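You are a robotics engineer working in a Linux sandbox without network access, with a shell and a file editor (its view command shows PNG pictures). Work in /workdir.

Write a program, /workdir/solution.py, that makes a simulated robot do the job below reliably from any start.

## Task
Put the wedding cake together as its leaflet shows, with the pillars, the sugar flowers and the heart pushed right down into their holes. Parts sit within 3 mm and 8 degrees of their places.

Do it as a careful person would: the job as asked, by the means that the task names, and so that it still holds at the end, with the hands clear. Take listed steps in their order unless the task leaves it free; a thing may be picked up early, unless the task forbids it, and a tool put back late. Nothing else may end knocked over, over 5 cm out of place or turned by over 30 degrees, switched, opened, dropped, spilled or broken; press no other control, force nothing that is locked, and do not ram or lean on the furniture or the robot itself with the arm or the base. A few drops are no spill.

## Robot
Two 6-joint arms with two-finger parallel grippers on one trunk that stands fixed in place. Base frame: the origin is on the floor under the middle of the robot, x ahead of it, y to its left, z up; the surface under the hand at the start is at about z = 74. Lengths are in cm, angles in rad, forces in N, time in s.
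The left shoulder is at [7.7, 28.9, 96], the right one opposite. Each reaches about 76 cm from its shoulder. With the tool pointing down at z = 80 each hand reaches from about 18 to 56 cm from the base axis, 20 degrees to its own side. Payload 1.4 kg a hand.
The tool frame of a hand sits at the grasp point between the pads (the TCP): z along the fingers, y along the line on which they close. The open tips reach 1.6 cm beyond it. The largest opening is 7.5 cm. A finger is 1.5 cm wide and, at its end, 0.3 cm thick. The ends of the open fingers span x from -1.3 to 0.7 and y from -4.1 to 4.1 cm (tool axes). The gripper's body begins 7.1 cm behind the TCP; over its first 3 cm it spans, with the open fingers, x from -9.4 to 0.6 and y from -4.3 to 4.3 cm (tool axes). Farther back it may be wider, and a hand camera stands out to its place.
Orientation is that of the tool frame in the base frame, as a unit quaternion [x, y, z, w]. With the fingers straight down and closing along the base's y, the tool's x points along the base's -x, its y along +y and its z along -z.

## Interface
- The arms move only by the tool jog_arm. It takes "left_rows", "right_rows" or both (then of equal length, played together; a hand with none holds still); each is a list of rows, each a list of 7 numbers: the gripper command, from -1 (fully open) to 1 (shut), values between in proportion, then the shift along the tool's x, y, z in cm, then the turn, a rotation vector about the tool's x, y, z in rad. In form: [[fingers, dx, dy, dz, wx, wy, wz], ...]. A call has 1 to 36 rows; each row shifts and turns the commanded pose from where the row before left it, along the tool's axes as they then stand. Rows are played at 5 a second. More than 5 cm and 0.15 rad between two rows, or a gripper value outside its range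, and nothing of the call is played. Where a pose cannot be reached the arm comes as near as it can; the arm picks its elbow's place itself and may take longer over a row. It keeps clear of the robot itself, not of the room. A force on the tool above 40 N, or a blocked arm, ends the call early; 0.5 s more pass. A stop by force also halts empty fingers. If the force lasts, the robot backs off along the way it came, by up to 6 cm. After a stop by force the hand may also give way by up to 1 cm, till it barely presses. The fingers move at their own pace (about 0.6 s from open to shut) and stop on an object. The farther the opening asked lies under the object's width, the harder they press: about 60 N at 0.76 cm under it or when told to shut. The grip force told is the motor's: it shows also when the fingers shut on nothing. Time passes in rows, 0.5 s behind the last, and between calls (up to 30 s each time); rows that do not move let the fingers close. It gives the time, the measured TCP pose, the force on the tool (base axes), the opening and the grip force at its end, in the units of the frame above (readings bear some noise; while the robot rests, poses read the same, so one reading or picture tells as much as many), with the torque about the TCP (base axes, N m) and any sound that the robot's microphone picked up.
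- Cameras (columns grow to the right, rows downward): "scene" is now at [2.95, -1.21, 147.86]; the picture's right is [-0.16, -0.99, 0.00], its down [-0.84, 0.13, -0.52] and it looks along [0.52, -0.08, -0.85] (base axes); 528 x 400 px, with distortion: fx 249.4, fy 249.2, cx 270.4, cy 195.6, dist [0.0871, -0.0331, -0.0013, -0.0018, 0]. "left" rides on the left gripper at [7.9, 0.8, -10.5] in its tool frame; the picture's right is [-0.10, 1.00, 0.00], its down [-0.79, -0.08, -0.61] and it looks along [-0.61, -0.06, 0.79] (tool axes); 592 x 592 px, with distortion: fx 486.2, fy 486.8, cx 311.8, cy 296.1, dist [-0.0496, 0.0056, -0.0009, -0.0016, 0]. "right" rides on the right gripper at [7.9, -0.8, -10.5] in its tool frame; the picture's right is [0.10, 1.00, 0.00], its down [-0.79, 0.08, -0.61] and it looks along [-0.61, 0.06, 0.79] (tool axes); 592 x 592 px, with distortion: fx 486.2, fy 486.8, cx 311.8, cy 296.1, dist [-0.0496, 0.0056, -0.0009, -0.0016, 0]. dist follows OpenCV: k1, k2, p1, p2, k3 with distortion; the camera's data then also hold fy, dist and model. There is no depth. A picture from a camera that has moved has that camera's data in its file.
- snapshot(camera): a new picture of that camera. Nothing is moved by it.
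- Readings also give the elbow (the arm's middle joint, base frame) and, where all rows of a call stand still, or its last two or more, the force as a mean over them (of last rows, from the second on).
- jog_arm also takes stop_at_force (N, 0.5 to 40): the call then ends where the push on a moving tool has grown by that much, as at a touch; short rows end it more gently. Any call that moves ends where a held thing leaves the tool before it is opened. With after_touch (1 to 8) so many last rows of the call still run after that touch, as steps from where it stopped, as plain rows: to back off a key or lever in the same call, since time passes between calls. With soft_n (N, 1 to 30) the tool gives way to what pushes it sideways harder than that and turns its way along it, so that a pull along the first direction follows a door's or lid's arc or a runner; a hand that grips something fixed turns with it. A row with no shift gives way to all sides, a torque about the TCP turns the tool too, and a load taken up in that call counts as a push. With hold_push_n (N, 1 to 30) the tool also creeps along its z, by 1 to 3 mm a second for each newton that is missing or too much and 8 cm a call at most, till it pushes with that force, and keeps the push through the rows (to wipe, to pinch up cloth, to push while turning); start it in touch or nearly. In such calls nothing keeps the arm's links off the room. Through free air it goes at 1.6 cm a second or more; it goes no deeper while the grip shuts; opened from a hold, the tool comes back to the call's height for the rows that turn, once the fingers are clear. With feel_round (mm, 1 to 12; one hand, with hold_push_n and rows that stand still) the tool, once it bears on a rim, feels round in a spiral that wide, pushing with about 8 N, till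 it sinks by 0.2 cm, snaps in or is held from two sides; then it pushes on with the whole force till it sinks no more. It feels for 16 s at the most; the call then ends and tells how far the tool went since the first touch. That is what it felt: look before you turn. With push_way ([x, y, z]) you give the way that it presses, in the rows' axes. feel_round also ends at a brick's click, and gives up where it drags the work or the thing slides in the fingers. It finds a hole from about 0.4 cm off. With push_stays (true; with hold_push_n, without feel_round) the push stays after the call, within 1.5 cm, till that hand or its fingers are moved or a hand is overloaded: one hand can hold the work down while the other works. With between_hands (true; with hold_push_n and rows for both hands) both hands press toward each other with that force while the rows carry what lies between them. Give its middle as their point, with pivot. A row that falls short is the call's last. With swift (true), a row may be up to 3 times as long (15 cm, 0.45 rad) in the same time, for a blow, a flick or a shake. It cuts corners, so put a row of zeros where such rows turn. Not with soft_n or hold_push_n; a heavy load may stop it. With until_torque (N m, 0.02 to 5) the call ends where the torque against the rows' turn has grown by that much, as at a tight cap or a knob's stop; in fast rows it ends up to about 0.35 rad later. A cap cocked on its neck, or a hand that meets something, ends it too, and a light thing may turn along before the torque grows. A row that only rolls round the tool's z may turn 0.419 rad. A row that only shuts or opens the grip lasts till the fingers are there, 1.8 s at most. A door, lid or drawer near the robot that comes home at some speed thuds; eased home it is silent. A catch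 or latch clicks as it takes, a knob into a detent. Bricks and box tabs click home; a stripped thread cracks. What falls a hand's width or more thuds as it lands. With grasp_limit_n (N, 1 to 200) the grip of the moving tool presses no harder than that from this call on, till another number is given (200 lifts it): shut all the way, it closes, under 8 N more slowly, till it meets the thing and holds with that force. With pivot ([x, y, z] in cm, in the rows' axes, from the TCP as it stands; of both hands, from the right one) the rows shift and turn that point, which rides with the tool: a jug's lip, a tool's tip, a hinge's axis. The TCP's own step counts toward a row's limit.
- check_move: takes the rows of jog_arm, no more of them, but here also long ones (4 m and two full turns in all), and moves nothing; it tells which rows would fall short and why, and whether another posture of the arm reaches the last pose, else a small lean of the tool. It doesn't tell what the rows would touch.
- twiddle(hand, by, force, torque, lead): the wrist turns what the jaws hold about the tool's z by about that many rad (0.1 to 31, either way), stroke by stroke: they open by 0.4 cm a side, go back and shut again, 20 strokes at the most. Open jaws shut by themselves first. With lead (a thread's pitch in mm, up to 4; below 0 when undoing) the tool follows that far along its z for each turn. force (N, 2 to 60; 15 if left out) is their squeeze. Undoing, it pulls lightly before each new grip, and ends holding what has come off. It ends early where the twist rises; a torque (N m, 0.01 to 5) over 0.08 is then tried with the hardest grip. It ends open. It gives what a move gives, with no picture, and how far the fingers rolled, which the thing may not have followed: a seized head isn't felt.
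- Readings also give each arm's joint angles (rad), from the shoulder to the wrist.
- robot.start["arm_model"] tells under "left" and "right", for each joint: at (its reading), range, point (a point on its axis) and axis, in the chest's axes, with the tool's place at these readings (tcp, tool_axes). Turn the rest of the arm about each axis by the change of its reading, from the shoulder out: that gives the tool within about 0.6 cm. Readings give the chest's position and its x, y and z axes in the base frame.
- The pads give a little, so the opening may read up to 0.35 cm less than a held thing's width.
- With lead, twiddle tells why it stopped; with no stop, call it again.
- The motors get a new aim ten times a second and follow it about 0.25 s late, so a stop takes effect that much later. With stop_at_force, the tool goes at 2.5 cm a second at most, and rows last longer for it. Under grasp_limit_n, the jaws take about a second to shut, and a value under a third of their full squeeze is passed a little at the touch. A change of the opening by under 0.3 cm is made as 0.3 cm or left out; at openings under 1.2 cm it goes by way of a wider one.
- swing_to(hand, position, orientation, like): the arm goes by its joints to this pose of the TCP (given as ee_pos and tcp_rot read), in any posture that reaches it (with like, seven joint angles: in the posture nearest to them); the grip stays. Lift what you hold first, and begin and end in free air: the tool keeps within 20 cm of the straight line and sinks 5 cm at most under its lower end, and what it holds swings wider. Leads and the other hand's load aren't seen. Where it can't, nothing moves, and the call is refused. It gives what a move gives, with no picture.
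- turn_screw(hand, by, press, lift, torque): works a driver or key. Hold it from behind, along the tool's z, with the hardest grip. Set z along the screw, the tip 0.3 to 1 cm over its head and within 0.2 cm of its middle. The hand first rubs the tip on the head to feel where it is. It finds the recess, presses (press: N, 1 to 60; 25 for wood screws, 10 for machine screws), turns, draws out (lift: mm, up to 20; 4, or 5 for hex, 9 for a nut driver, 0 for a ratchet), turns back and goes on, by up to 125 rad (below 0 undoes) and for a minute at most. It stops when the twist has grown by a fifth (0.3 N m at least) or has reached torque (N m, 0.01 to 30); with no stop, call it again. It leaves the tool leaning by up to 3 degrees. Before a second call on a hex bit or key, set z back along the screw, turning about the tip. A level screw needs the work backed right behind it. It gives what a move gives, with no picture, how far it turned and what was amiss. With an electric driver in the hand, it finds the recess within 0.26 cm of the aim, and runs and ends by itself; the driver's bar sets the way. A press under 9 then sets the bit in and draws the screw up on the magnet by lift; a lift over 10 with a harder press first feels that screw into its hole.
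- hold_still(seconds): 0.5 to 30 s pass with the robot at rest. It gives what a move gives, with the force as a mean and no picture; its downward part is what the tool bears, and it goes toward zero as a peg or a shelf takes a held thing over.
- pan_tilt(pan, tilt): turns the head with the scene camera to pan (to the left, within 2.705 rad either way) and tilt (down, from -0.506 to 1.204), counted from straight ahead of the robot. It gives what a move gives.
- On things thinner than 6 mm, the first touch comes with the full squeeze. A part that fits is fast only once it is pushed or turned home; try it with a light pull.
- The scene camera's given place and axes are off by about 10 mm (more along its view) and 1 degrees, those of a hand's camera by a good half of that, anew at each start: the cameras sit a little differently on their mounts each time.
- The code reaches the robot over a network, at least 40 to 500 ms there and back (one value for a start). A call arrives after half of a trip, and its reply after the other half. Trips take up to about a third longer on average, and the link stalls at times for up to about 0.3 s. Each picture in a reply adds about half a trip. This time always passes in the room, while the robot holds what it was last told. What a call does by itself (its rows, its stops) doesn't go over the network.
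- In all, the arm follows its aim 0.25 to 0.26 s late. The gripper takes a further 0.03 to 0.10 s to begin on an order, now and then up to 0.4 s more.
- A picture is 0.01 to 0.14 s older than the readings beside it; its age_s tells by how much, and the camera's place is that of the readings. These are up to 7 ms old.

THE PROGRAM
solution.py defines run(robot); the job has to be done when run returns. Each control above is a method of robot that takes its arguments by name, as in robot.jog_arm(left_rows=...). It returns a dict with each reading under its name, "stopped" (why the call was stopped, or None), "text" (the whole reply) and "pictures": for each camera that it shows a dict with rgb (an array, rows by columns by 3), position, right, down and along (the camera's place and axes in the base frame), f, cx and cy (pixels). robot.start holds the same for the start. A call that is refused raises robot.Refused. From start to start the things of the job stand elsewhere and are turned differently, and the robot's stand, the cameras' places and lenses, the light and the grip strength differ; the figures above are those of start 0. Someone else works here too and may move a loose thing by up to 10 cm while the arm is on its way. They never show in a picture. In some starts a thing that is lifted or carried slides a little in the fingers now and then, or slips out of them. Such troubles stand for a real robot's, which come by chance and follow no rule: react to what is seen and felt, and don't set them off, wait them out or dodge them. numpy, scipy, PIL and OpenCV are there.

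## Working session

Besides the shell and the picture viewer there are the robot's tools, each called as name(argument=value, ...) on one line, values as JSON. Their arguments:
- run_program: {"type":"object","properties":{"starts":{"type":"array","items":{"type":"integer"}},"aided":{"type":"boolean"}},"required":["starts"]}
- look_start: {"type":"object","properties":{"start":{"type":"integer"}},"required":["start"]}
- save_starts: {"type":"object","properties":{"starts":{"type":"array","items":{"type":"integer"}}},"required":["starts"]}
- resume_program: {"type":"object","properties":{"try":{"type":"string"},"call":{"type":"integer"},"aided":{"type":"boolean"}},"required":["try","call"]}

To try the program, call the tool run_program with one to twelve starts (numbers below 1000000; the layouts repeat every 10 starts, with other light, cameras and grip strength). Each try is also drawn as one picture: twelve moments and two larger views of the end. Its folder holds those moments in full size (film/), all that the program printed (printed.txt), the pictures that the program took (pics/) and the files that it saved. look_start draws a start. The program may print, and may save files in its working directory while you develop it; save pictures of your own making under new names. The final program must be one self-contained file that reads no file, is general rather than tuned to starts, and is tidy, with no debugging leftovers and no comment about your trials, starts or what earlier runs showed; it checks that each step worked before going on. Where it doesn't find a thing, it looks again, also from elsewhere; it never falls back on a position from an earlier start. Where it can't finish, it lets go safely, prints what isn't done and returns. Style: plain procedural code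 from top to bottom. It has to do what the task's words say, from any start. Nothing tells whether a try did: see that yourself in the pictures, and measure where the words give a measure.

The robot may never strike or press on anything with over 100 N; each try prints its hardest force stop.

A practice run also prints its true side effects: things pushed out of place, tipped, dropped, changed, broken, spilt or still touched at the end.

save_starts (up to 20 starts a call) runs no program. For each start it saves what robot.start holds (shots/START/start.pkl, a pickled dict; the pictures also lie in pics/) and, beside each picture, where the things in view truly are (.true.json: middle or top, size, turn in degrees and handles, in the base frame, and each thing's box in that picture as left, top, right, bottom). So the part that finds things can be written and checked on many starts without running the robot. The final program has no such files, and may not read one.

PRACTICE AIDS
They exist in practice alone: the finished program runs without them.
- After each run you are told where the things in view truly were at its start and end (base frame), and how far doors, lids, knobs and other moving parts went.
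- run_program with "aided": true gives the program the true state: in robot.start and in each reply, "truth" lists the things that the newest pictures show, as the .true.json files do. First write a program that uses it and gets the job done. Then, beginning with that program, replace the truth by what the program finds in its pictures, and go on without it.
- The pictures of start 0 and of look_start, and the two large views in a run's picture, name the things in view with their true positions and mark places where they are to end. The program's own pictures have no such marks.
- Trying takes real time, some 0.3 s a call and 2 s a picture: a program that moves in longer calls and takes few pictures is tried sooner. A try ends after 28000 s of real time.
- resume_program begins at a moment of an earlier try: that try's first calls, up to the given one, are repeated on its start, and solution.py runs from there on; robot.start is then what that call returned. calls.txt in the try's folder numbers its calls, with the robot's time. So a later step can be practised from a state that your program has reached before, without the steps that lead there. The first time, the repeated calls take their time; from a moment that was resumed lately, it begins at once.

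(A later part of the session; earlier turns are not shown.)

```bash
cd /workdir && cat dev/c55_see.py dev/c6_start.py
```

```text
# ---------------------------------------------------------------- seeing the parts

# Each colour as log(red / green) and log(blue / green), counted from the table's own.
PALETTE = np.array([(GREEN, 0, 0), (BLUE, 0, 0.2), (LEAF, -0.13, -0.45), (WHITE, 0.13, 0.04), (WHITE, 0.21, -0.01),
                    (WOOD, 0.28, -0.15), (WOOD, 0.38, -0.28), (YELLOW, 0.11, -0.3), (YELLOW, 0.25, -0.55),
                    (YELLOW, 0.5, -0.9), (PINK, 0.47, 0.12), (PINK, 0.68, 0.28), (RED, 1.2, 0.15)], np.float32)


def own_hand(view):
    """Where the hand hides the camera's picture."""
    mask = np.zeros(view.rgb.shape[:2], np.uint8)
    finger = np.array([(x, view.gap / 2 + y, z + 0.3) for z, r, xs in FINGER
                       for x in (xs[0] - r, xs[-1] + r) for y in (0, 2 * r)])
    palm = np.array([(x, y, z) for x in (-9.4, 0.6) for y in (-7, 0, 7) for z in (-9, -6.4)])
    for points in (finger, finger * [1, -1, 1], palm):
        cv2.fillConvexPoly(mask, cv2.convexHull(np.int32(project(view, view.tool_pos + points @ view.tool_rot.T))), 1)
    return cv2.dilate(mask, np.ones((5, 5), np.uint8)) > 0


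def table_colour(views, cake):
    points = np.vstack([ring(radius, np.arange(90, 225, 3.0)) for radius in (13.5, 15, 16.5)]) + [*cake[:2], TABLE_Z]
    values = np.vstack([sample(view, points[None], view.rgb * ~own_hand(view)[..., None])[0] for view in views])
    return np.median(np.log(values[values.min(1) > 20] + 4), axis=0)


def colours(view):
    """Each pixel's colour; 0 where the hand is in the way."""
    if view.colours is None:
        logs = np.log(cv2.GaussianBlur(view.rgb, (0, 0), 0.7) + np.float32(4)) - np.float32(view.arm.table_colour)
        red, green, blue = logs[..., :1], logs[..., 1:2], logs[..., 2:]
        unlike = (red - green - PALETTE[:, 1]) ** 2 + (blue - green - PALETTE[:, 2]) ** 2
        unlike[(red[..., 0] > 0.42) | (view.rgb[..., 0] > 248), :3] = 9
        view.colours = PALETTE[unlike.argmin(-1), 0].astype(np.uint16)
        view.colours[logs.max(-1) < -1.8] = DARK
        view.colours[own_hand(view)] = 0
    return view.colours


def match(view, thing, reach=0.0):
    """Slide the thing's drawn outline over the picture: the shift across the line of sight, quality and share seen."""
    middle, frame = middle_of(thing), frame_of(thing)
    depth = (middle - view.pos) @ view.rot[:, 2]
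    centre = project(view, middle)
    if depth < 6 or np.abs(centre - 296).max() > 300:
        return np.zeros(3), 0.0, 0.0
    scale = min(1.0, 4.0 * depth / view.matrix[0, 0] * (2 + 7 / thing.kind.spot[1]))
    per_cm = scale * view.matrix[0, 0] / depth
    pieces = [(colour, thing.foot + points @ frame.T) for colour, points in thing.kind.looks]
    pieces.sort(key=lambda piece: -norm(piece[1].mean(0) - view.pos))
    outlines = [scale * project(view, points) for _, points in pieces]
    rim, slack = int((0.3 + 0.12 * thing.kind.spot[1]) * per_cm) + 1, int(reach * per_cm)
    corner = np.vstack(outlines).min(0) - rim - 1
    size = np.int32(np.minimum(np.vstack(outlines).max(0) - corner + rim + 2, 500))
    drawn = np.zeros(size[::-1], np.uint8)
    for number, outline in enumerate(outlines, 1):
        cv2.fillConvexPoly(drawn, cv2.convexHull(np.int32(8 * (outline - corner))), number, shift=3)
    seen = cv2.warpAffine(colours(view), np.column_stack([scale * np.eye(2), slack - corner]),
                          tuple(size + 2 * slack), flags=cv2.INTER_NEAREST)
    score, shown, whole = 0, 0, 1e-6
    for number, (colour, _) in enumerate(pieces, 1):
        inside = (drawn == number).astype(np.float32)
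        around = cv2.dilate(inside, cv2.getStructuringElement(cv2.MORPH_ELLIPSE, (2 * rim + 1,) * 2))
        around *= drawn == 0 if (drawn[around > inside] == 0).any() else drawn != number
        if inside.any() and around.any():
            pattern = np.float32((inside / inside.sum() - around / around.sum()) * np.sqrt(inside.sum()))
            signs = np.float32(np.select([seen & colour > 0, (seen == 0) | (seen == LEAF)], [1, 0], -1))
            score += cv2.matchTemplate(signs, pattern, cv2.TM_CCORR) if slack else np.array([[(signs * pattern).sum()]])
            shown += (np.abs(pattern) * (seen[slack:slack + size[1], slack:slack + size[0]] > 0)).sum()
            whole += np.abs(pattern).sum()
    if shown < 0.3 * whole:
        return np.zeros(3), 0.0, 0.0
    steps = np.moveaxis(np.mgrid[-slack:slack + 1, -slack:slack + 1][::-1], 0, -1)
    score = score / shown - 0.06 * (norm(steps) / max(slack, 1)) ** 2
    best = np.unravel_index(score.argmax(), score.shape)
    weight = np.maximum(score - score[best] + 0.04, 0) * (norm(steps - steps[best]) < 0.3 * per_cm)
    ray = unit(straighten(view, centre + (steps * weight[..., None]).sum((0, 1)) / weight.sum() / scale)[0] @ view.rot.T)
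    return view.pos + ray * ((middle - view.pos) @ ray) - middle, float(score[best]), float(shown / whole)


def support_at(world, point):
    """The height of what lies under a point."""
    return max([TABLE_Z] + [solid[-1] for solids in world.fixtures.values() for solid in solids
                            if solid[-1] < point[2] and distance_to([solid], point * [1, 1, 0] + (solid[-1] - 0.1) * UP) < 0])


def resting_height(world, thing):
    """Where the thing's middle is if it rests on what is under it, or stands in its holder."""
    kind, support = thing.kind, support_at(world, middle_of(thing) + 0.5 * UP)
    if thing.axis[2] > 0.95:
        sunk = {PILLAR.name: 2.9, COLLAR.name: 0, TOP_TIER.name: 0, MIDDLE_TIER.name: 0}.get(kind.name, kind.depth)
        return support + kind.middle - sunk * (support > 76.5)
    points = np.vstack([points for _, points in kind.looks]) - kind.middle * UP
    return support - (points @ frame_of(thing)[2]).min()


def centre_on(world, thing, views, reach, trust):
    """Shift the thing to where the views show it. `trust` is how much its resting height counts against a view."""
    shifts, qualities, shares = map(np.array, zip(*[match(view, thing, reach) for view in views]))
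    weights = shares ** 2 * np.maximum(qualities, 0) ** 3
    rise = resting_height(world, thing) - middle_of(thing)[2]
    rays = unit([middle_of(thing) - view.pos for view in views])
    across = np.eye(3) - rays[:, :, None] * rays[:, None, :]
    level = np.outer(UP, UP) * trust * (weights.max() + 1e-3) / (1 + (rise / 0.8) ** 4)
    move = np.zeros(3)
    for _ in range(3):
        fair = weights / (1 + (norm(apply(across, shifts - move)) / 0.5) ** 2)
        move = np.linalg.solve((fair[:, None, None] * across).sum(0) + level + 1e-3 * np.eye(3), fair @ shifts + level @ UP * rise)
    thing.foot = thing.foot + move
    doubts = np.minimum(norm(apply(across, shifts - move)) ** 2, 1) * 0.3
    weights = shares ** 2 * np.maximum(qualities, 0.25)
    thing.quality = weights @ (qualities - doubts) / (weights.sum() + 0.1)
    return shares > 0


def posed(thing, axis, yaw):
    """The thing turned about its middle."""
    return make_thing(thing.kind, middle_of(thing) - thing.kind.middle * unit(axis), axis, yaw)


def agreement(thing, views, shifts):
    """How well the thing fits the views as it is, each view with its own small error."""
    fits = np.array([match(view, make_thing(thing.kind, thing.foot + shift, thing.axis, thing.yaw))[1:]
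                     for view, shift in zip(views, shifts)])
    weights = fits[:, 1] ** 2 * (np.maximum(fits[:, 0], 0) + 0.2)
    return weights @ fits[:, 0] / (weights.sum() + 0.15)


def poses_of(kind):
    """The ways (axis, yaw) in which a part can rest, in groups of about the same height, and a doubt for each."""
    around = ring(1, np.arange(0, 360, 20))
    if kind in FLOWERS:
        tilted = [(np.sin(tilt) * way + np.cos(tilt) * UP, 0) for tilt in np.radians([69, 92, 120, 148]) for way in around]
        return [([(UP, 0)], 0.0), ([(-UP, 0)] + tilted, 0.05)]
    if kind is HEART:
        return [([(UP, yaw) for yaw in HEADINGS[:18:2]], 0.0), ([(way, np.arctan2(way[1], way[0])) for way in around], 0.2)]
    if kind is PILLAR:
        return [([(UP, 0)], 0.0), ([(way, 0) for way in around], 0.1)]
    return [([(UP, 0)], 0.0)]


def fit_thing(world, rough, views, reach):
    """The pose, near this one, in which the part best fits the views."""
    kind, best = rough.kind, rough
    views = [view for view, shown in zip(views, centre_on(world, rough, views, reach, 0.05)) if shown]
    if rough.quality < 0.12:
        return rough
    views = sorted(views, key=lambda view: -np.prod(match(view, rough, 0.6)[1:]))[:5]
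    ray, rough.quality = middle_of(rough) - views[0].pos, 0.0
    for poses, doubt in poses_of(kind):
        thing = posed(rough, *poses[0])
        rise = resting_height(world, thing) - middle_of(thing)[2]
        if abs(rise) > 2.6:
            continue
        thing.foot += ray * rise / ray[2]
        centre_on(world, thing, views, 0.7, 2.0)
        for step in (0, 0.2, 0.1, 0.05) * (len(poses) > 1):
            if step and kind is HEART and thing.axis[2] > 0.9:
                poses = [(UP, thing.yaw + way) for way in (0, -step, step)]
            elif step:
                ways = ring(step, np.arange(0, 360, 60 if kind in FLOWERS else 90)) @ tipped_to(thing.axis).T
                poses = [(thing.axis + way * [1, 1, kind in FLOWERS], thing.yaw) for way in (0 * UP, *ways)
                         if thing.axis[2] + way[2] < 0.45]
            shifts = [match(view, thing, 0.5)[0] for view in views]
            thing = max((posed(thing, *pose) for pose in poses), key=lambda trial: agreement(trial, views, shifts))
        centre_on(world, thing, views, 0.6, 2.0)
        thing.quality -= doubt
        best = max(best, thing, key=lambda thing: thing.quality)
    return best


def top_view(views, grid, z, colour):
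    """The share of the views that show this colour at each grid point on the level z."""
    hits, count = 0, 0.6
    for view in views:
        points = grid + z * UP
        pixels = np.float32(project(view, points))
        seen = cv2.remap(colours(view), pixels[..., 0], pixels[..., 1], cv2.INTER_NEAREST)
        weight = (seen > 0) * np.maximum(unit(view.pos - points)[..., 2], 0) ** 2
        hits, count = hits + weight * (seen & colour > 0), count + weight
    return np.float32(hits / count)


def grid_around(x, y, length, width):
    """Points 0.4 apart; rows run along x and columns along y."""
    xs, ys = np.meshgrid(np.arange(x - length, x + length, 0.4), np.arange(y - width, y + width, 0.4), indexing="ij")
    return np.stack([xs, ys, 0 * xs], -1)


def stands_out(picture, length, width, rounding, rim, yaw=0.0):
    """How much more of the picture lies in a rounded box than in a rim around it, at each grid point."""
    half = 0.4 * np.ceil((np.hypot(length, width) + rounding + rim) / 0.4)
    beside = distance_to([(0, 0, yaw, length, width, rounding, 999)], grid_around(0, 0, half + 0.2, half + 0.2) + [0.2, 0.2, 200])
    inside, around = beside < 0, (beside > 0.3) & (beside < rim)
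    return cv2.filter2D(picture, -1, np.float32(inside / inside.sum() - around / around.sum()), borderType=cv2.BORDER_CONSTANT)


def find_box(picture, grid, length, width, yaws):
    """The x, y and yaw of the box with these half sides that stands out best in a top view."""
    scores = np.array([stands_out(picture, length, width, 0, 2.5, yaw) for yaw in yaws])
    best, row, column = np.unravel_index(scores.argmax(), scores.shape)
    return (*grid[row, column, :2], yaws[best])


def find_fixtures(world, views):
    """The flower block, the pillar rack and the leaflet, which leans back from its foot."""
    grid = grid_around(*world.cake[:2], 25, 62)
    for name, colour, length, width, top in (("block", BLUE, 8.5, 10.5, 77.2), ("rack", WOOD, 9.0, 3.0, 77.4)):
        picture = np.minimum(top_view(views, grid, TABLE_Z, colour), top_view(views, grid, top, colour))
        world.fixtures[name] = [(*find_box(picture, grid, length, width, np.arange(-1.56, 1.57, 0.06)), length, width, 0, top)]
    paper = top_view(views, grid, TABLE_Z, WHITE | WOOD) - top_view(views, grid, TABLE_Z, GREEN | BLUE)
    paper[norm(grid[..., :2] - world.cake[:2]) < 13] = -0.5
    x, y, yaw = find_box(paper[50:-8], grid[50:], 3.0, 21.0, np.arange(-0.36, 0.37, 0.04))
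    world.fixtures["leaflet"] = [(x + (back + 7) * np.cos(yaw), y + (back + 7) * np.sin(yaw), yaw, 10, 22.3, 0, top)
                                 for back, top in ((0, 77), (1.4, 80), (2.9, 84), (4.8, 89), (7.3, 95), (10, 102))]
    world.fixtures["unknown"] = [(45, 0, 0, 30, 70, 0, 87)]


def overlap(a, b):
    """Whether two things would take the same room."""
    reach = [thing.kind.spot[1] for thing in (a, b)]
    offset = middle_of(a) - middle_of(b)
    return norm(offset[:2]) < 0.75 * sum(reach) and abs(offset[2]) < 1.5 + sum(reach)


def find_parts(world, views, grid, kinds=KINDS):
    """Add the loose parts that the views show within the grid, as many of each kind as are missing."""
    fixtures = [solid for solids in world.fixtures.values() for solid in solids]
    on_table = cv2.blur(top_view(views, grid, TABLE_Z, GREEN | BLUE), (25, 25)) > 0.12
    found = []
    for kind in kinds:
        missing = kind.count - sum(thing.kind is kind for thing in world.things)
        colour, radius, levels = kind.spot
        if not missing:
            continue
        scores = np.array([stands_out(top_view(views, grid, z, colour), 0, 0, radius, 1 + radius / 4)
                           * on_table * (distance_to(fixtures, grid + z * UP) > 0) for z in levels])
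        guesses = []
        if kind is PILLAR:
            x, y, yaw = world.fixtures["rack"][0][:3]
            guesses = [np.array([x + slot * np.cos(yaw), y + slot * np.sin(yaw), levels[-1]]) for slot in (-6, 0, 6)]
        while len(guesses) < missing + 3 + 4 * (colour & YELLOW > 0) and scores.max() > 0.12:
            level, row, column = np.unravel_index(scores.argmax(), scores.shape)
            scores[:, norm(grid - grid[row, column]) < 1.6 * radius + 0.3] = 0
            guesses.append(grid[row, column] + levels[level] * UP)
        for middle in guesses:
            thing = make_thing(kind, middle - kind.middle * UP)
            if not any(overlap(thing, other) for other in world.things):
                found.append(fit_thing(world, thing, views, 1.2))
    for thing in sorted(found, key=lambda thing: -thing.quality):
        if thing.quality > 0.3 and not any(overlap(thing, other) for other in world.things) \
                and sum(other.kind is thing.kind for other in world.things) < thing.kind.count:
            world.things.append(thing)
    return found


# ---------------------------------------------------------------- getting ready

def cake_in(view):
    """The bottom tier's x, y and yaw from its three pillar holes; None if the picture doesn't show them."""
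    _, places, widths = holes_on_level(view, CAKE_TOP)
    for trio in combinations(places[np.abs(np.log(widths / 1.7)) < 0.35], 3):
        spokes = (trio - np.mean(trio, 0)) @ [1, 1j, 0]
        phase = np.mean(spokes ** 3) / 4.6 ** 3
        if np.abs(spokes ** 3 / 4.6 ** 3 - phase).max() < 0.45 and 0.6 < abs(phase) < 1.6:
            return np.array([*np.mean(trio, 0)[:2], np.angle(phase) / 3])
    return None


def look_down(world, target, distance):
    """A picture of the target from as nearly above as the nearer arm can take it; None if it can't get there."""
    arm = world.arms[HANDS[int(target[1] < 0)]]
    park(world, other_arm(world, arm))
    q, rays, distances = viewpoints(world, arm, np.array(target), 0.85 * distance, 1.4 * distance, (-0.2, -0.1))
    scores = -2 * rays[:, 2] - np.abs(np.log(distances / distance)) + ease_of(q) - 0.2 * norm(q[:, 4:])
    return None if travel_to_best(world, arm, q, scores) is None else look(world, arm)


def search_cake(world):
    for x, y in ((48, 0), (38, -1), (58, 0), (48, 20), (48, -20), (35, 25), (35, -25), (58, 25), (58, -25)):
        view = look_down(world, (x, y, CAKE_TOP), 38)
        cake = view and cake_in(view)
        if cake is not None:
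            return cake
    return None


def sight_cake(world, arm, count=12):
    """Take pictures of the bottom tier from postures that differ as much as they can."""
    middle, random = np.array([*world.cake[:2], CAKE_TOP]), world.random.uniform
    facing = np.arctan2(*(middle - arm.base)[1::-1])
    rots = leaning(facing + random(-0.9, 0.9, 1500), random(-0.2, 0.8, 1500), random(-0.8, 0.8, 1500))
    rays = apply(rots @ arm.cam_rot, unit(random([-0.1, -0.25, 1], [0.1, -0.08, 1], (1500, 3))))
    q = joints_for(arm, middle - rays * random(21, 33, (1500, 1)) - rots @ arm.cam_pos, rots)
    q = q[(clearance(world, arm, q) > 2) & (joint_room(q) > 0.15) & (np.nan_to_num(q[:, 2]) > 0.4) & (rays[:, 2] < -0.55)]
    chosen, views = [0] * (len(q) > 0), []
    while 0 < len(chosen) < count:
        chosen.append(norm(q[:, None] - q[chosen]).min(1).argmax())
    while chosen:
        nearest = min(chosen, key=lambda i: norm(q[i] - arm.q))
        chosen.remove(nearest)
        if travel(world, arm, q[nearest]):
            views.append(look(world, arm))
            add_sight(world, views[-1], 4.5)
    if views:
        arm.tips, arm.table_colour = find_fingertips(views), table_colour(views, world.cake)


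def get_ready(world):
    """Find the bottom tier and calibrate both arms on it. Tells whether that worked."""
    world.fixtures["unknown"] = [(45, 0, 0, 25, 70, 0, 88), (67, 0, 0, 20, 70, 0, 101)]
    for arm in world.arms.values():
        take_over(world, arm)
    for arm in world.arms.values():
        park(world, arm)
    for _ in range(3):
        world.cake = world.cake_guess = search_cake(world)
        if world.cake is None:
            continue
        world.fixtures["unknown"][1] = (world.cake[0] + 28, 0, 0, 20, 70, 0, 101)
        for arm in world.arms.values():
            arm.sights = []
            park(world, other_arm(world, arm))
            sight_cake(world, arm)
        if min(len(arm.sights) for arm in world.arms.values()) >= 8 and calibrate(world) < 5:
            world.fixtures["cake"] = [(*world.cake, 0, 0, 9.9, CAKE_TOP), (*world.cake, 0, 0, 12, 75.2)]
            return True
    return False


def scan(world, places, distance):
    views = [look_down(world, (x, y, TABLE_Z + 2), distance) for x, y in places]
    return [view for view in views if view]


def sweep(world, xs, ys, distance):
    """Pictures of the table on both sides of the cake, row by row."""
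    return scan(world, [world.cake[:2] + [x, side * y] for side in (-1, 1) for row, y in enumerate(ys)
                        for x in xs[::(-1) ** row]], distance)


def survey(world):
    """Find the table's extent, the fixtures and the parts."""
    views = sweep(world, (-13, 5), (9, 22, 36, 48), 38)
    find_fixtures(world, views)
    views += sweep(world, (-16, -3, 9), (15, 31, 47), 32)
    grid = grid_around(*world.cake[:2], 25, 62)
    world.table = cv2.convexHull(np.float32(grid[cv2.blur(top_view(views, grid, TABLE_Z, GREEN), (7, 7)) > 0.7][:, :2]))
    del world.fixtures["unknown"]
    find_parts(world, views, grid)


def find_again(world, kind, near=None):
    """Search for parts of a kind: round the place where one was last seen, then all over the table."""
    if near is not None:
        places = np.maximum(near[:2] + ring(7, (45, 135, 225, 315))[:, :2], [22, -99])
        find_parts(world, scan(world, places, 32), grid_around(*near[:2], 16, 16))
    if sum(thing.kind is kind for thing in world.things) < kind.count:
        shift = world.random.uniform(-3, 3)
        views = sweep(world, np.array([-16, -3, 10]) + shift, np.array([5, 17, 29, 41, 53]) + shift, 32)
        find_parts(world, views, grid_around(*world.cake[:2], 25, 62))
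```

```bash
cd /workdir && cat dev/c7_aim.py dev/c8_fetch.py
```

```text
# ---------------------------------------------------------------- measuring a held part

def sample(view, points, picture=None):
    """A picture's values at base-frame points (rows, columns, 3)."""
    pixels = project(view, points).astype(np.float32)
    picture = view.rgb if picture is None else picture
    return cv2.remap(picture.astype(np.float32), pixels[..., 0], pixels[..., 1], cv2.INTER_LINEAR)


def find_hole(view, hole, width, reach):
    """Where, on its level, a dark round hole shows near the place where it is expected; None if it doesn't."""
    step = width / 30
    reach *= norm(hole - view.pos) / max(view.pos[2] - hole[2], 1.0)
    span = step * np.arange(-int(reach / step) - 26, int(reach / step) + 27)
    points = hole + np.stack([*np.meshgrid(span, span), np.zeros((len(span), len(span)))], -1)
    grey = sample(view, points).mean(2)
    radius = np.hypot(*np.mgrid[-24:25, -24:25])
    inside, outside = (np.float32(m / m.sum()) for m in (radius < 15, (radius > 15) & (radius < 23)))
    contrast = cv2.filter2D(np.log(grey + 10), -1, outside - inside)
    rays = unit(points - view.pos)
    aside = norm(np.cross(rays, hole - view.pos)) * norm(hole - view.pos) / max(view.pos[2] - hole[2], 1.0) / reach
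    best = np.unravel_index(np.where(aside < 1, contrast * (1 - 0.3 * aside ** 2), 0).argmax(), grey.shape)
    if contrast[best] < 0.25 or grey[norm(points - points[best]) < 0.6 * width].min() == 0:
        return None
    weight = np.maximum(contrast - 0.8 * contrast[best], 0) * (norm(points - points[best]) < width / 2)
    return (points * weight[..., None]).sum((0, 1)) / weight.sum()


def hole_shift(view, holes, width, reach):
    """How far, across the line of sight, these holes are from where the picture shows them; None if none shows."""
    shifts = []
    for hole in holes:
        seen = find_hole(view, hole, width, reach) if view.pos[2] > hole[2] + 2.5 else None
        if seen is not None:
            ray = unit(seen - view.pos)
            shifts.append(hole - seen - ray * ((hole - seen) @ ray))
    if not shifts:
        return None
    typical = min(shifts, key=lambda shift: norm(shifts - shift).sum() + 0.5 * norm(shift))
    return np.mean([shift for shift in shifts if norm(shift - typical) < 0.25], 0)


def tier_turn(tier, views):
    """By how much the middle tier is turned from its supposed yaw, going by the holes in its top; None if none shows."""
    frame, total = frame_of(tier), 0
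    seen = []
    for view in views:
        local = Record(**dict(vars(view), pos=(view.pos - tier.foot) @ frame, rot=frame.T @ view.rot))
        _, places, widths = holes_on_level(local, BUD_HOLES[0, 2])
        spokes = places @ [1, 1j, 0]
        seen.append(spokes[(np.abs(np.abs(spokes) - 4.5) < 0.8) & (np.abs(np.log(widths / 0.6)) < 0.5)])
    rough = np.angle(-np.sum(np.concatenate(seen) ** 3)) / 3
    holes = BUD_HOLES @ [1, 1j, 0] * np.exp(1j * rough)
    for spokes in seen:
        which, hole = np.nonzero(np.abs(spokes[:, None] - holes) < 1.0)
        total += spokes[which] @ holes[hole].conj() - spokes[which].sum() * holes[hole].conj().sum() / (len(hole) + 0.02)
    return rough + np.angle(total) if abs(total) > 0.1 else None


def outline_of(view, foot, axis, profile):
    """Pixels along the outline of a body of revolution, but for its top, and the outline's direction at each."""
    circles = np.vstack([ring(radius, np.arange(0, 360, 6)) + height * UP for height, radius in profile])
    pixels = project(view, foot + circles @ tipped_to(axis).T)
    starts = cv2.convexHull(np.float32(pixels), returnPoints=False)[:, 0]
    ends = np.roll(starts, -1)
    sides = pixels[ends] - pixels[starts]
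    lengths = norm(sides) * (np.minimum(starts, ends) < len(pixels) - 60) * np.where(np.maximum(starts, ends) < 60, 1.7, 1)
    marks = np.linspace(0, lengths.sum(), 122)[1:-1]
    which = np.searchsorted(np.cumsum(lengths), marks)
    share = (np.cumsum(lengths)[which] - marks) / lengths[which]
    return pixels[ends[which]] - share[:, None] * sides[which], np.arctan2(*sides[which].T[::-1])


def trace(view, foot, axis, profile, reach, tilts):
    """Find such an outline near where it is expected: its shift across the line of sight, its axis, and how clear it is."""
    ray = unit(foot - view.pos)
    slack, centre = int(reach * view.matrix[0, 0] / norm(foot - view.pos)) + 2, project(view, foot)
    logs = cv2.GaussianBlur(np.log(view.rgb + np.float32(10)), (0, 0), 0.8)
    down, right = np.gradient(logs, axis=(0, 1))
    edges = [np.pad(np.sqrt(norm(down * np.cos(angle) - right * np.sin(angle)).clip(0, 0.12)), 2 * slack + 1, constant_values=0.08)
             for angle in np.arange(8) * np.pi / 8]
    axes = rotation(np.outer(tilts, ray)) @ axis
    scores = np.zeros((len(axes), 2 * slack + 1, 2 * slack + 1))
    for score, trial in zip(scores, axes):
        pixels, angles = outline_of(view, foot, trial, profile)
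        for (column, row), angle in zip(np.rint(pixels + slack + 1).clip(0, 593 + 2 * slack).astype(int), angles):
            score += edges[int(round(angle * 8 / np.pi)) % 8][row:row + len(score), column:column + len(score)] / len(pixels)
    steps = np.stack(np.meshgrid(*[np.arange(-slack, slack + 1)] * 2), -1)
    scores -= 0.035 * (norm(steps) / slack) ** 2 + 0.25 * np.asarray(tilts)[:, None, None] ** 2
    best = np.unravel_index(scores.argmax(), scores.shape)
    near = norm(steps - steps[best[1:]])
    weights = np.maximum(scores - scores[best] + 0.012, 0) * (near < 4)
    seen = unit(straighten(view, centre + (weights[..., None] * steps).sum((0, 1, 2)) / weights.sum())[0] @ view.rot.T)
    return view.pos + seen * norm(foot - view.pos) - foot, unit(weights.sum((1, 2)) @ axes), scores[best] - np.median(scores)


# ---------------------------------------------------------------- fetching a part

ANY_LEANS = np.radians(np.arange(-170, 181, 10.0))
LYING = 1.2  # the tilt of a flower that rests on its head and the end of its stem


def forget(world, thing):
    world.things = [other for other in world.things if other is not thing]


def loose(world, kind):
    return [thing for thing in world.things if thing.kind is kind and not thing.seat]


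def look_round(world, arm, target, distance, count, without=None, steepness=0.8):
    """Pictures of the target from sides that differ as much as they can."""
    park(world, other_arm(world, arm))
    q, rays, distances = viewpoints(world, arm, target, distance, distance + 12)
    scores = 2 * np.minimum(open_view(world, arm, target, rays, without), 0.8) - 0.07 * distances + 0.5 * ease_of(q) \
        - 2 * np.abs(rays[:, 2] + steepness) + 3
    views = []
    while len(views) < count:
        best = travel_to_best(world, arm, q, scores - 0.2 * norm(q - arm.q))
        if best is None:
            break
        views.append(look(world, arm))
        scores -= 3 * np.exp(-(norm(rays - rays[best]) / 0.55) ** 2)
    return views


def inspect(world, arm, thing):
    """Look closely at how a part lies. Gives it as it is now, or None if it isn't there."""
    arm.grip = -1.0
    views = look_round(world, arm, middle_of(thing), 18 + 1.5 * thing.kind.spot[1], 3, thing)
    forget(world, thing)
    seen = fit_thing(world, make_thing(thing.kind, thing.foot, thing.axis, thing.yaw), views, 2.0) if views else None
    for v in views: keep(v, 'inspect', thing=dev_thing(seen))  #D
    say('  inspect', arm.name, dev_thing(seen), 'was', middle_of(thing), dev_truth(world, seen))  #D
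    if not seen or seen.quality < 0.3 or any(overlap(seen, other) for other in world.things):
        return None
    if seen.kind is MIDDLE_TIER:
        seen.yaw = tier_turn(make_thing(MIDDLE_TIER, seen.foot), views)
        say('  yaw', seen.yaw and np.degrees(seen.yaw))  #D
        if seen.yaw is None:
            return None
    world.things.append(seen)
    return seen


def holds(arm):
    """Whether the fingers are stopped at about the width of their load."""
    least, most = arm.load.kind.widths
    return least - 0.4 < arm.gap < 1.15 * most + 0.3


def let_go(world, arm, extra=1.0):
    """Open the fingers a little and draw back along them."""
    arm.load, arm.weight = None, 0.0
    set_opening(world, arm, arm.gap + extra)
    slide(world, arm, arm.pos - 4.5 * arm.rot[:, 2], arm.rot, 0.35)


def grip(world, arm, thing, rot):
    """Take the part and lift it clear. Tells whether the hand holds it."""
    kind = thing.kind
    arm.grip = 1 - open_gap(kind) / 3.75
    if not travel(world, arm, joints_for(arm, grip_point(thing) - rot @ PINCH - 4.5 * rot[:, 2], rot)):
        say('  no route')  #D
        return False
    for back in (2.0, 0.0):
        view = look(world, arm)
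        shift, quality, _ = match(view, thing, 1.0)
        keep(view, 'last', thing=dev_thing(thing)); say('  last look', shift, quality, _)  #D
        if quality < 0.25 and back:
            return False
        thing.foot = thing.foot + shift * (quality > 0.25)
        slide(world, arm, grip_point(thing) - rot @ PINCH - back * rot[:, 2], rot, 0.25)
    nudge(world, arm, PINCH, grip_point(thing), 0.12, 0.15, 3)
    say('  at grip', arm.pos + arm.rot @ PINCH - grip_point(thing), arm.force)  #D
    set_opening(world, arm, 0, kind.squeeze)
    frame = rot.T @ frame_of(thing)
    pinch = (grip_point(thing) - arm.pos) @ arm.rot * [1, 0, 1]
    arm.load = Record(kind=kind, foot=pinch - kind.grip * frame[:, 2], frame=frame)
    if holds(arm):
        if kind is MIDDLE_TIER:
            take_readings(world, world.robot.hold_still(seconds=1))
            arm.weight = 4.0
        top, rot = arm.pos + lift_for(world, thing) * UP, arm.rot
        slide(world, arm, top + 0.5 * UP, rot, 0.25)
        if arm.pos[2] < top[2] - 0.5:
            slide(world, arm, top + 1.5 * UP, rot, 0.25)
    keep(look(world, arm), 'lifted'); say('  lifted gap', arm.gap, 'lean', np.arctan2(-frame[0, 2], -frame[2, 2]), 'pinch', pinch, dev_truth(world, held(arm)))  #D
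    if holds(arm):
        forget(world, thing)
        return True
    let_go(world, arm, open_gap(kind) - arm.gap)
    return False


def free_spots(world, room):
    """Places on the table with so much room round them, spread over it."""
    points = grid_around(*world.cake[:2], 24, 55)[::3, ::3].reshape(-1, 3) + TABLE_Z * UP
    inside = np.array([cv2.pointPolygonTest(world.table, tuple(point[:2]), True) for point in points])
    solids = [(*solid[:-1], 999) for solid in solids_of(world, world.things)]
    spare = np.minimum(distance_to(solids, points + 200 * UP), inside - 1) - room
    scores = np.where(spare > 0, np.minimum(spare, 2.5) - 0.1 * norm(points[:, :2] - [32, 0]), -99)
    spots = []
    while len(spots) < 10 and scores.max() > -99:
        spots.append(points[scores.argmax()])
        scores[norm(points - spots[-1]) < 7] = -99
    return spots


def lay_down(world, arm, merits):
    """Put the held part on the table so that it can be taken in a better way. Gives it as it should lie."""
    load, kind = arm.load, arm.load.kind
    headings, leans = (a.ravel() for a in np.meshgrid(HEADINGS[::2], np.radians(np.arange(-50, 66, 5.0))))
    rots = leaning(headings, leans) if kind in (*FLOWERS, HEART) else turn(2, HEADINGS) @ load.frame.T
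    axes, width = rots @ load.frame[:, 2], kind.widths[1]
    rest = {HEART.name: np.pi / 2}.get(kind.name, LYING * (kind in FLOWERS))
    tilts = np.arccos(axes[:, 2].clip(-1, 1))
    points = np.vstack([points for _, points in kind.looks] + [0 * UP]) - kind.middle * UP
    heights = 0.15 - np.array([(points @ tipped_to(axis)[2]).min() for axis in axes])
    middle, options = load.foot + kind.middle * load.frame[:, 2], []
    for spot in free_spots(world, kind.spot[1] + 1.8):
        pos = spot + heights[:, None] * UP - rots @ middle
        steps = ((0, 0, width + 1.5), (3, 0, width), (0, 4.5, width + 1.5))
        scores = 0.3 * rate(world, arm, pos, rots, steps) - 3 * np.abs(tilts - rest + 0.1 * (kind in FLOWERS))
        scores[rate(world, arm, pos, rots, steps) < 0.8] = -99
        for _ in range(6 if rest else 1):
            best = scores.argmax()
            if scores[best] < -50:
                break
            way = unit(axes[best] * [1, 1, 0])
            thing = posed(make_thing(kind, spot), np.sin(rest) * way + np.cos(rest) * UP, np.arctan2(way[1], way[0]))
            thing.foot[2] += resting_height(world, thing) - middle_of(thing)[2]
            options.append((scores[best] + max(best_grasp(world, thing, merits).score, -2), thing, pos[best], rots[best]))
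            scores[unit(axes * [1, 1, 0]) @ way > 0.8] = -99
    if options:
        scores, things, pos, rots = zip(*options)
        best = travel_to_best(world, arm, joints_for(arm, np.array(pos) + 3 * UP, np.array(rots)), np.array(scores) - max(scores))
        if best is not None:
            slide(world, arm, pos[best] + 0.5 * UP, rots[best], 0.3)
            nudge(world, arm, 0 * UP, pos[best], 0.4, 0.12, 3)
            say('  lay down', dev_thing(things[best]), 'score', scores[best], 'tilt', np.degrees(np.arccos((rots[best] @ load.frame)[2, 2])), 'n', len(options), arm.pos - pos[best])  #D
            let_go(world, arm, 1.5)
            world.things.append(things[best])
            return things[best]
    say('  NO LAY DOWN', len(options))  #D
    return None


def plan_fetch(world, things, merits):
    """The best grip on any of these parts: one that leads to the seat, or else one for laying it down anew."""
    plan = max((best_grasp(world, thing, merits) for thing in things), key=lambda plan: plan.score)
    plan.direct, plan.fits = plan.score > 0, True
    if not plan.direct:
        kind = things[0].kind
        slant = np.abs(ANY_LEANS - LYING * (kind in FLOWERS) - 0.15)
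        slant = np.minimum(slant, np.abs(ANY_LEANS + LYING - 0.15))
        merit = 3 - 1.5 * np.maximum(slant[:, None] - 0.65, 0)
        other = max((best_grasp(world, thing, dict.fromkeys(HANDS, merit), ANY_LEANS) for thing in things), key=lambda plan: plan.score)
        if other.score > 0:
            other.direct = other.fits = False
            return other
    return plan


def fetch(world, seat):
    """Get a part for the seat into a hand that can put it there. Gives that arm, or None."""
    kind, merits = seat.kind, seat_merits(world, seat)
    say('FETCH', kind.name, seat.point, {h: m.max(1).round(1) for h, m in merits.items()})  #D
    for _ in range(9):
        things = loose(world, kind)
        if not things:
            find_again(world, kind)
            continue
        plan = plan_fetch(world, things, merits)
        arm = plan.arm if plan.score > -4 else world.arms[HANDS[int(plan.thing.foot[1] < 0)]]
        thing = inspect(world, arm, plan.thing)
        if not thing:
            find_again(world, kind, middle_of(plan.thing))
            continue
        plan = plan_fetch(world, [thing], merits)
        if not plan.direct and plan_fetch(world, loose(world, kind), merits).direct:
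            continue
        say('  plan', plan.score, plan.direct, plan.score > -4 and plan.arm.name, 't', world.reply['time_s'])  #D
        if plan.score > -4 and park(world, other_arm(world, plan.arm)) and grip(world, plan.arm, thing, plan.rot):
            if plan.fits:
                return plan.arm
            lay_down(world, plan.arm, merits)
    return None
```

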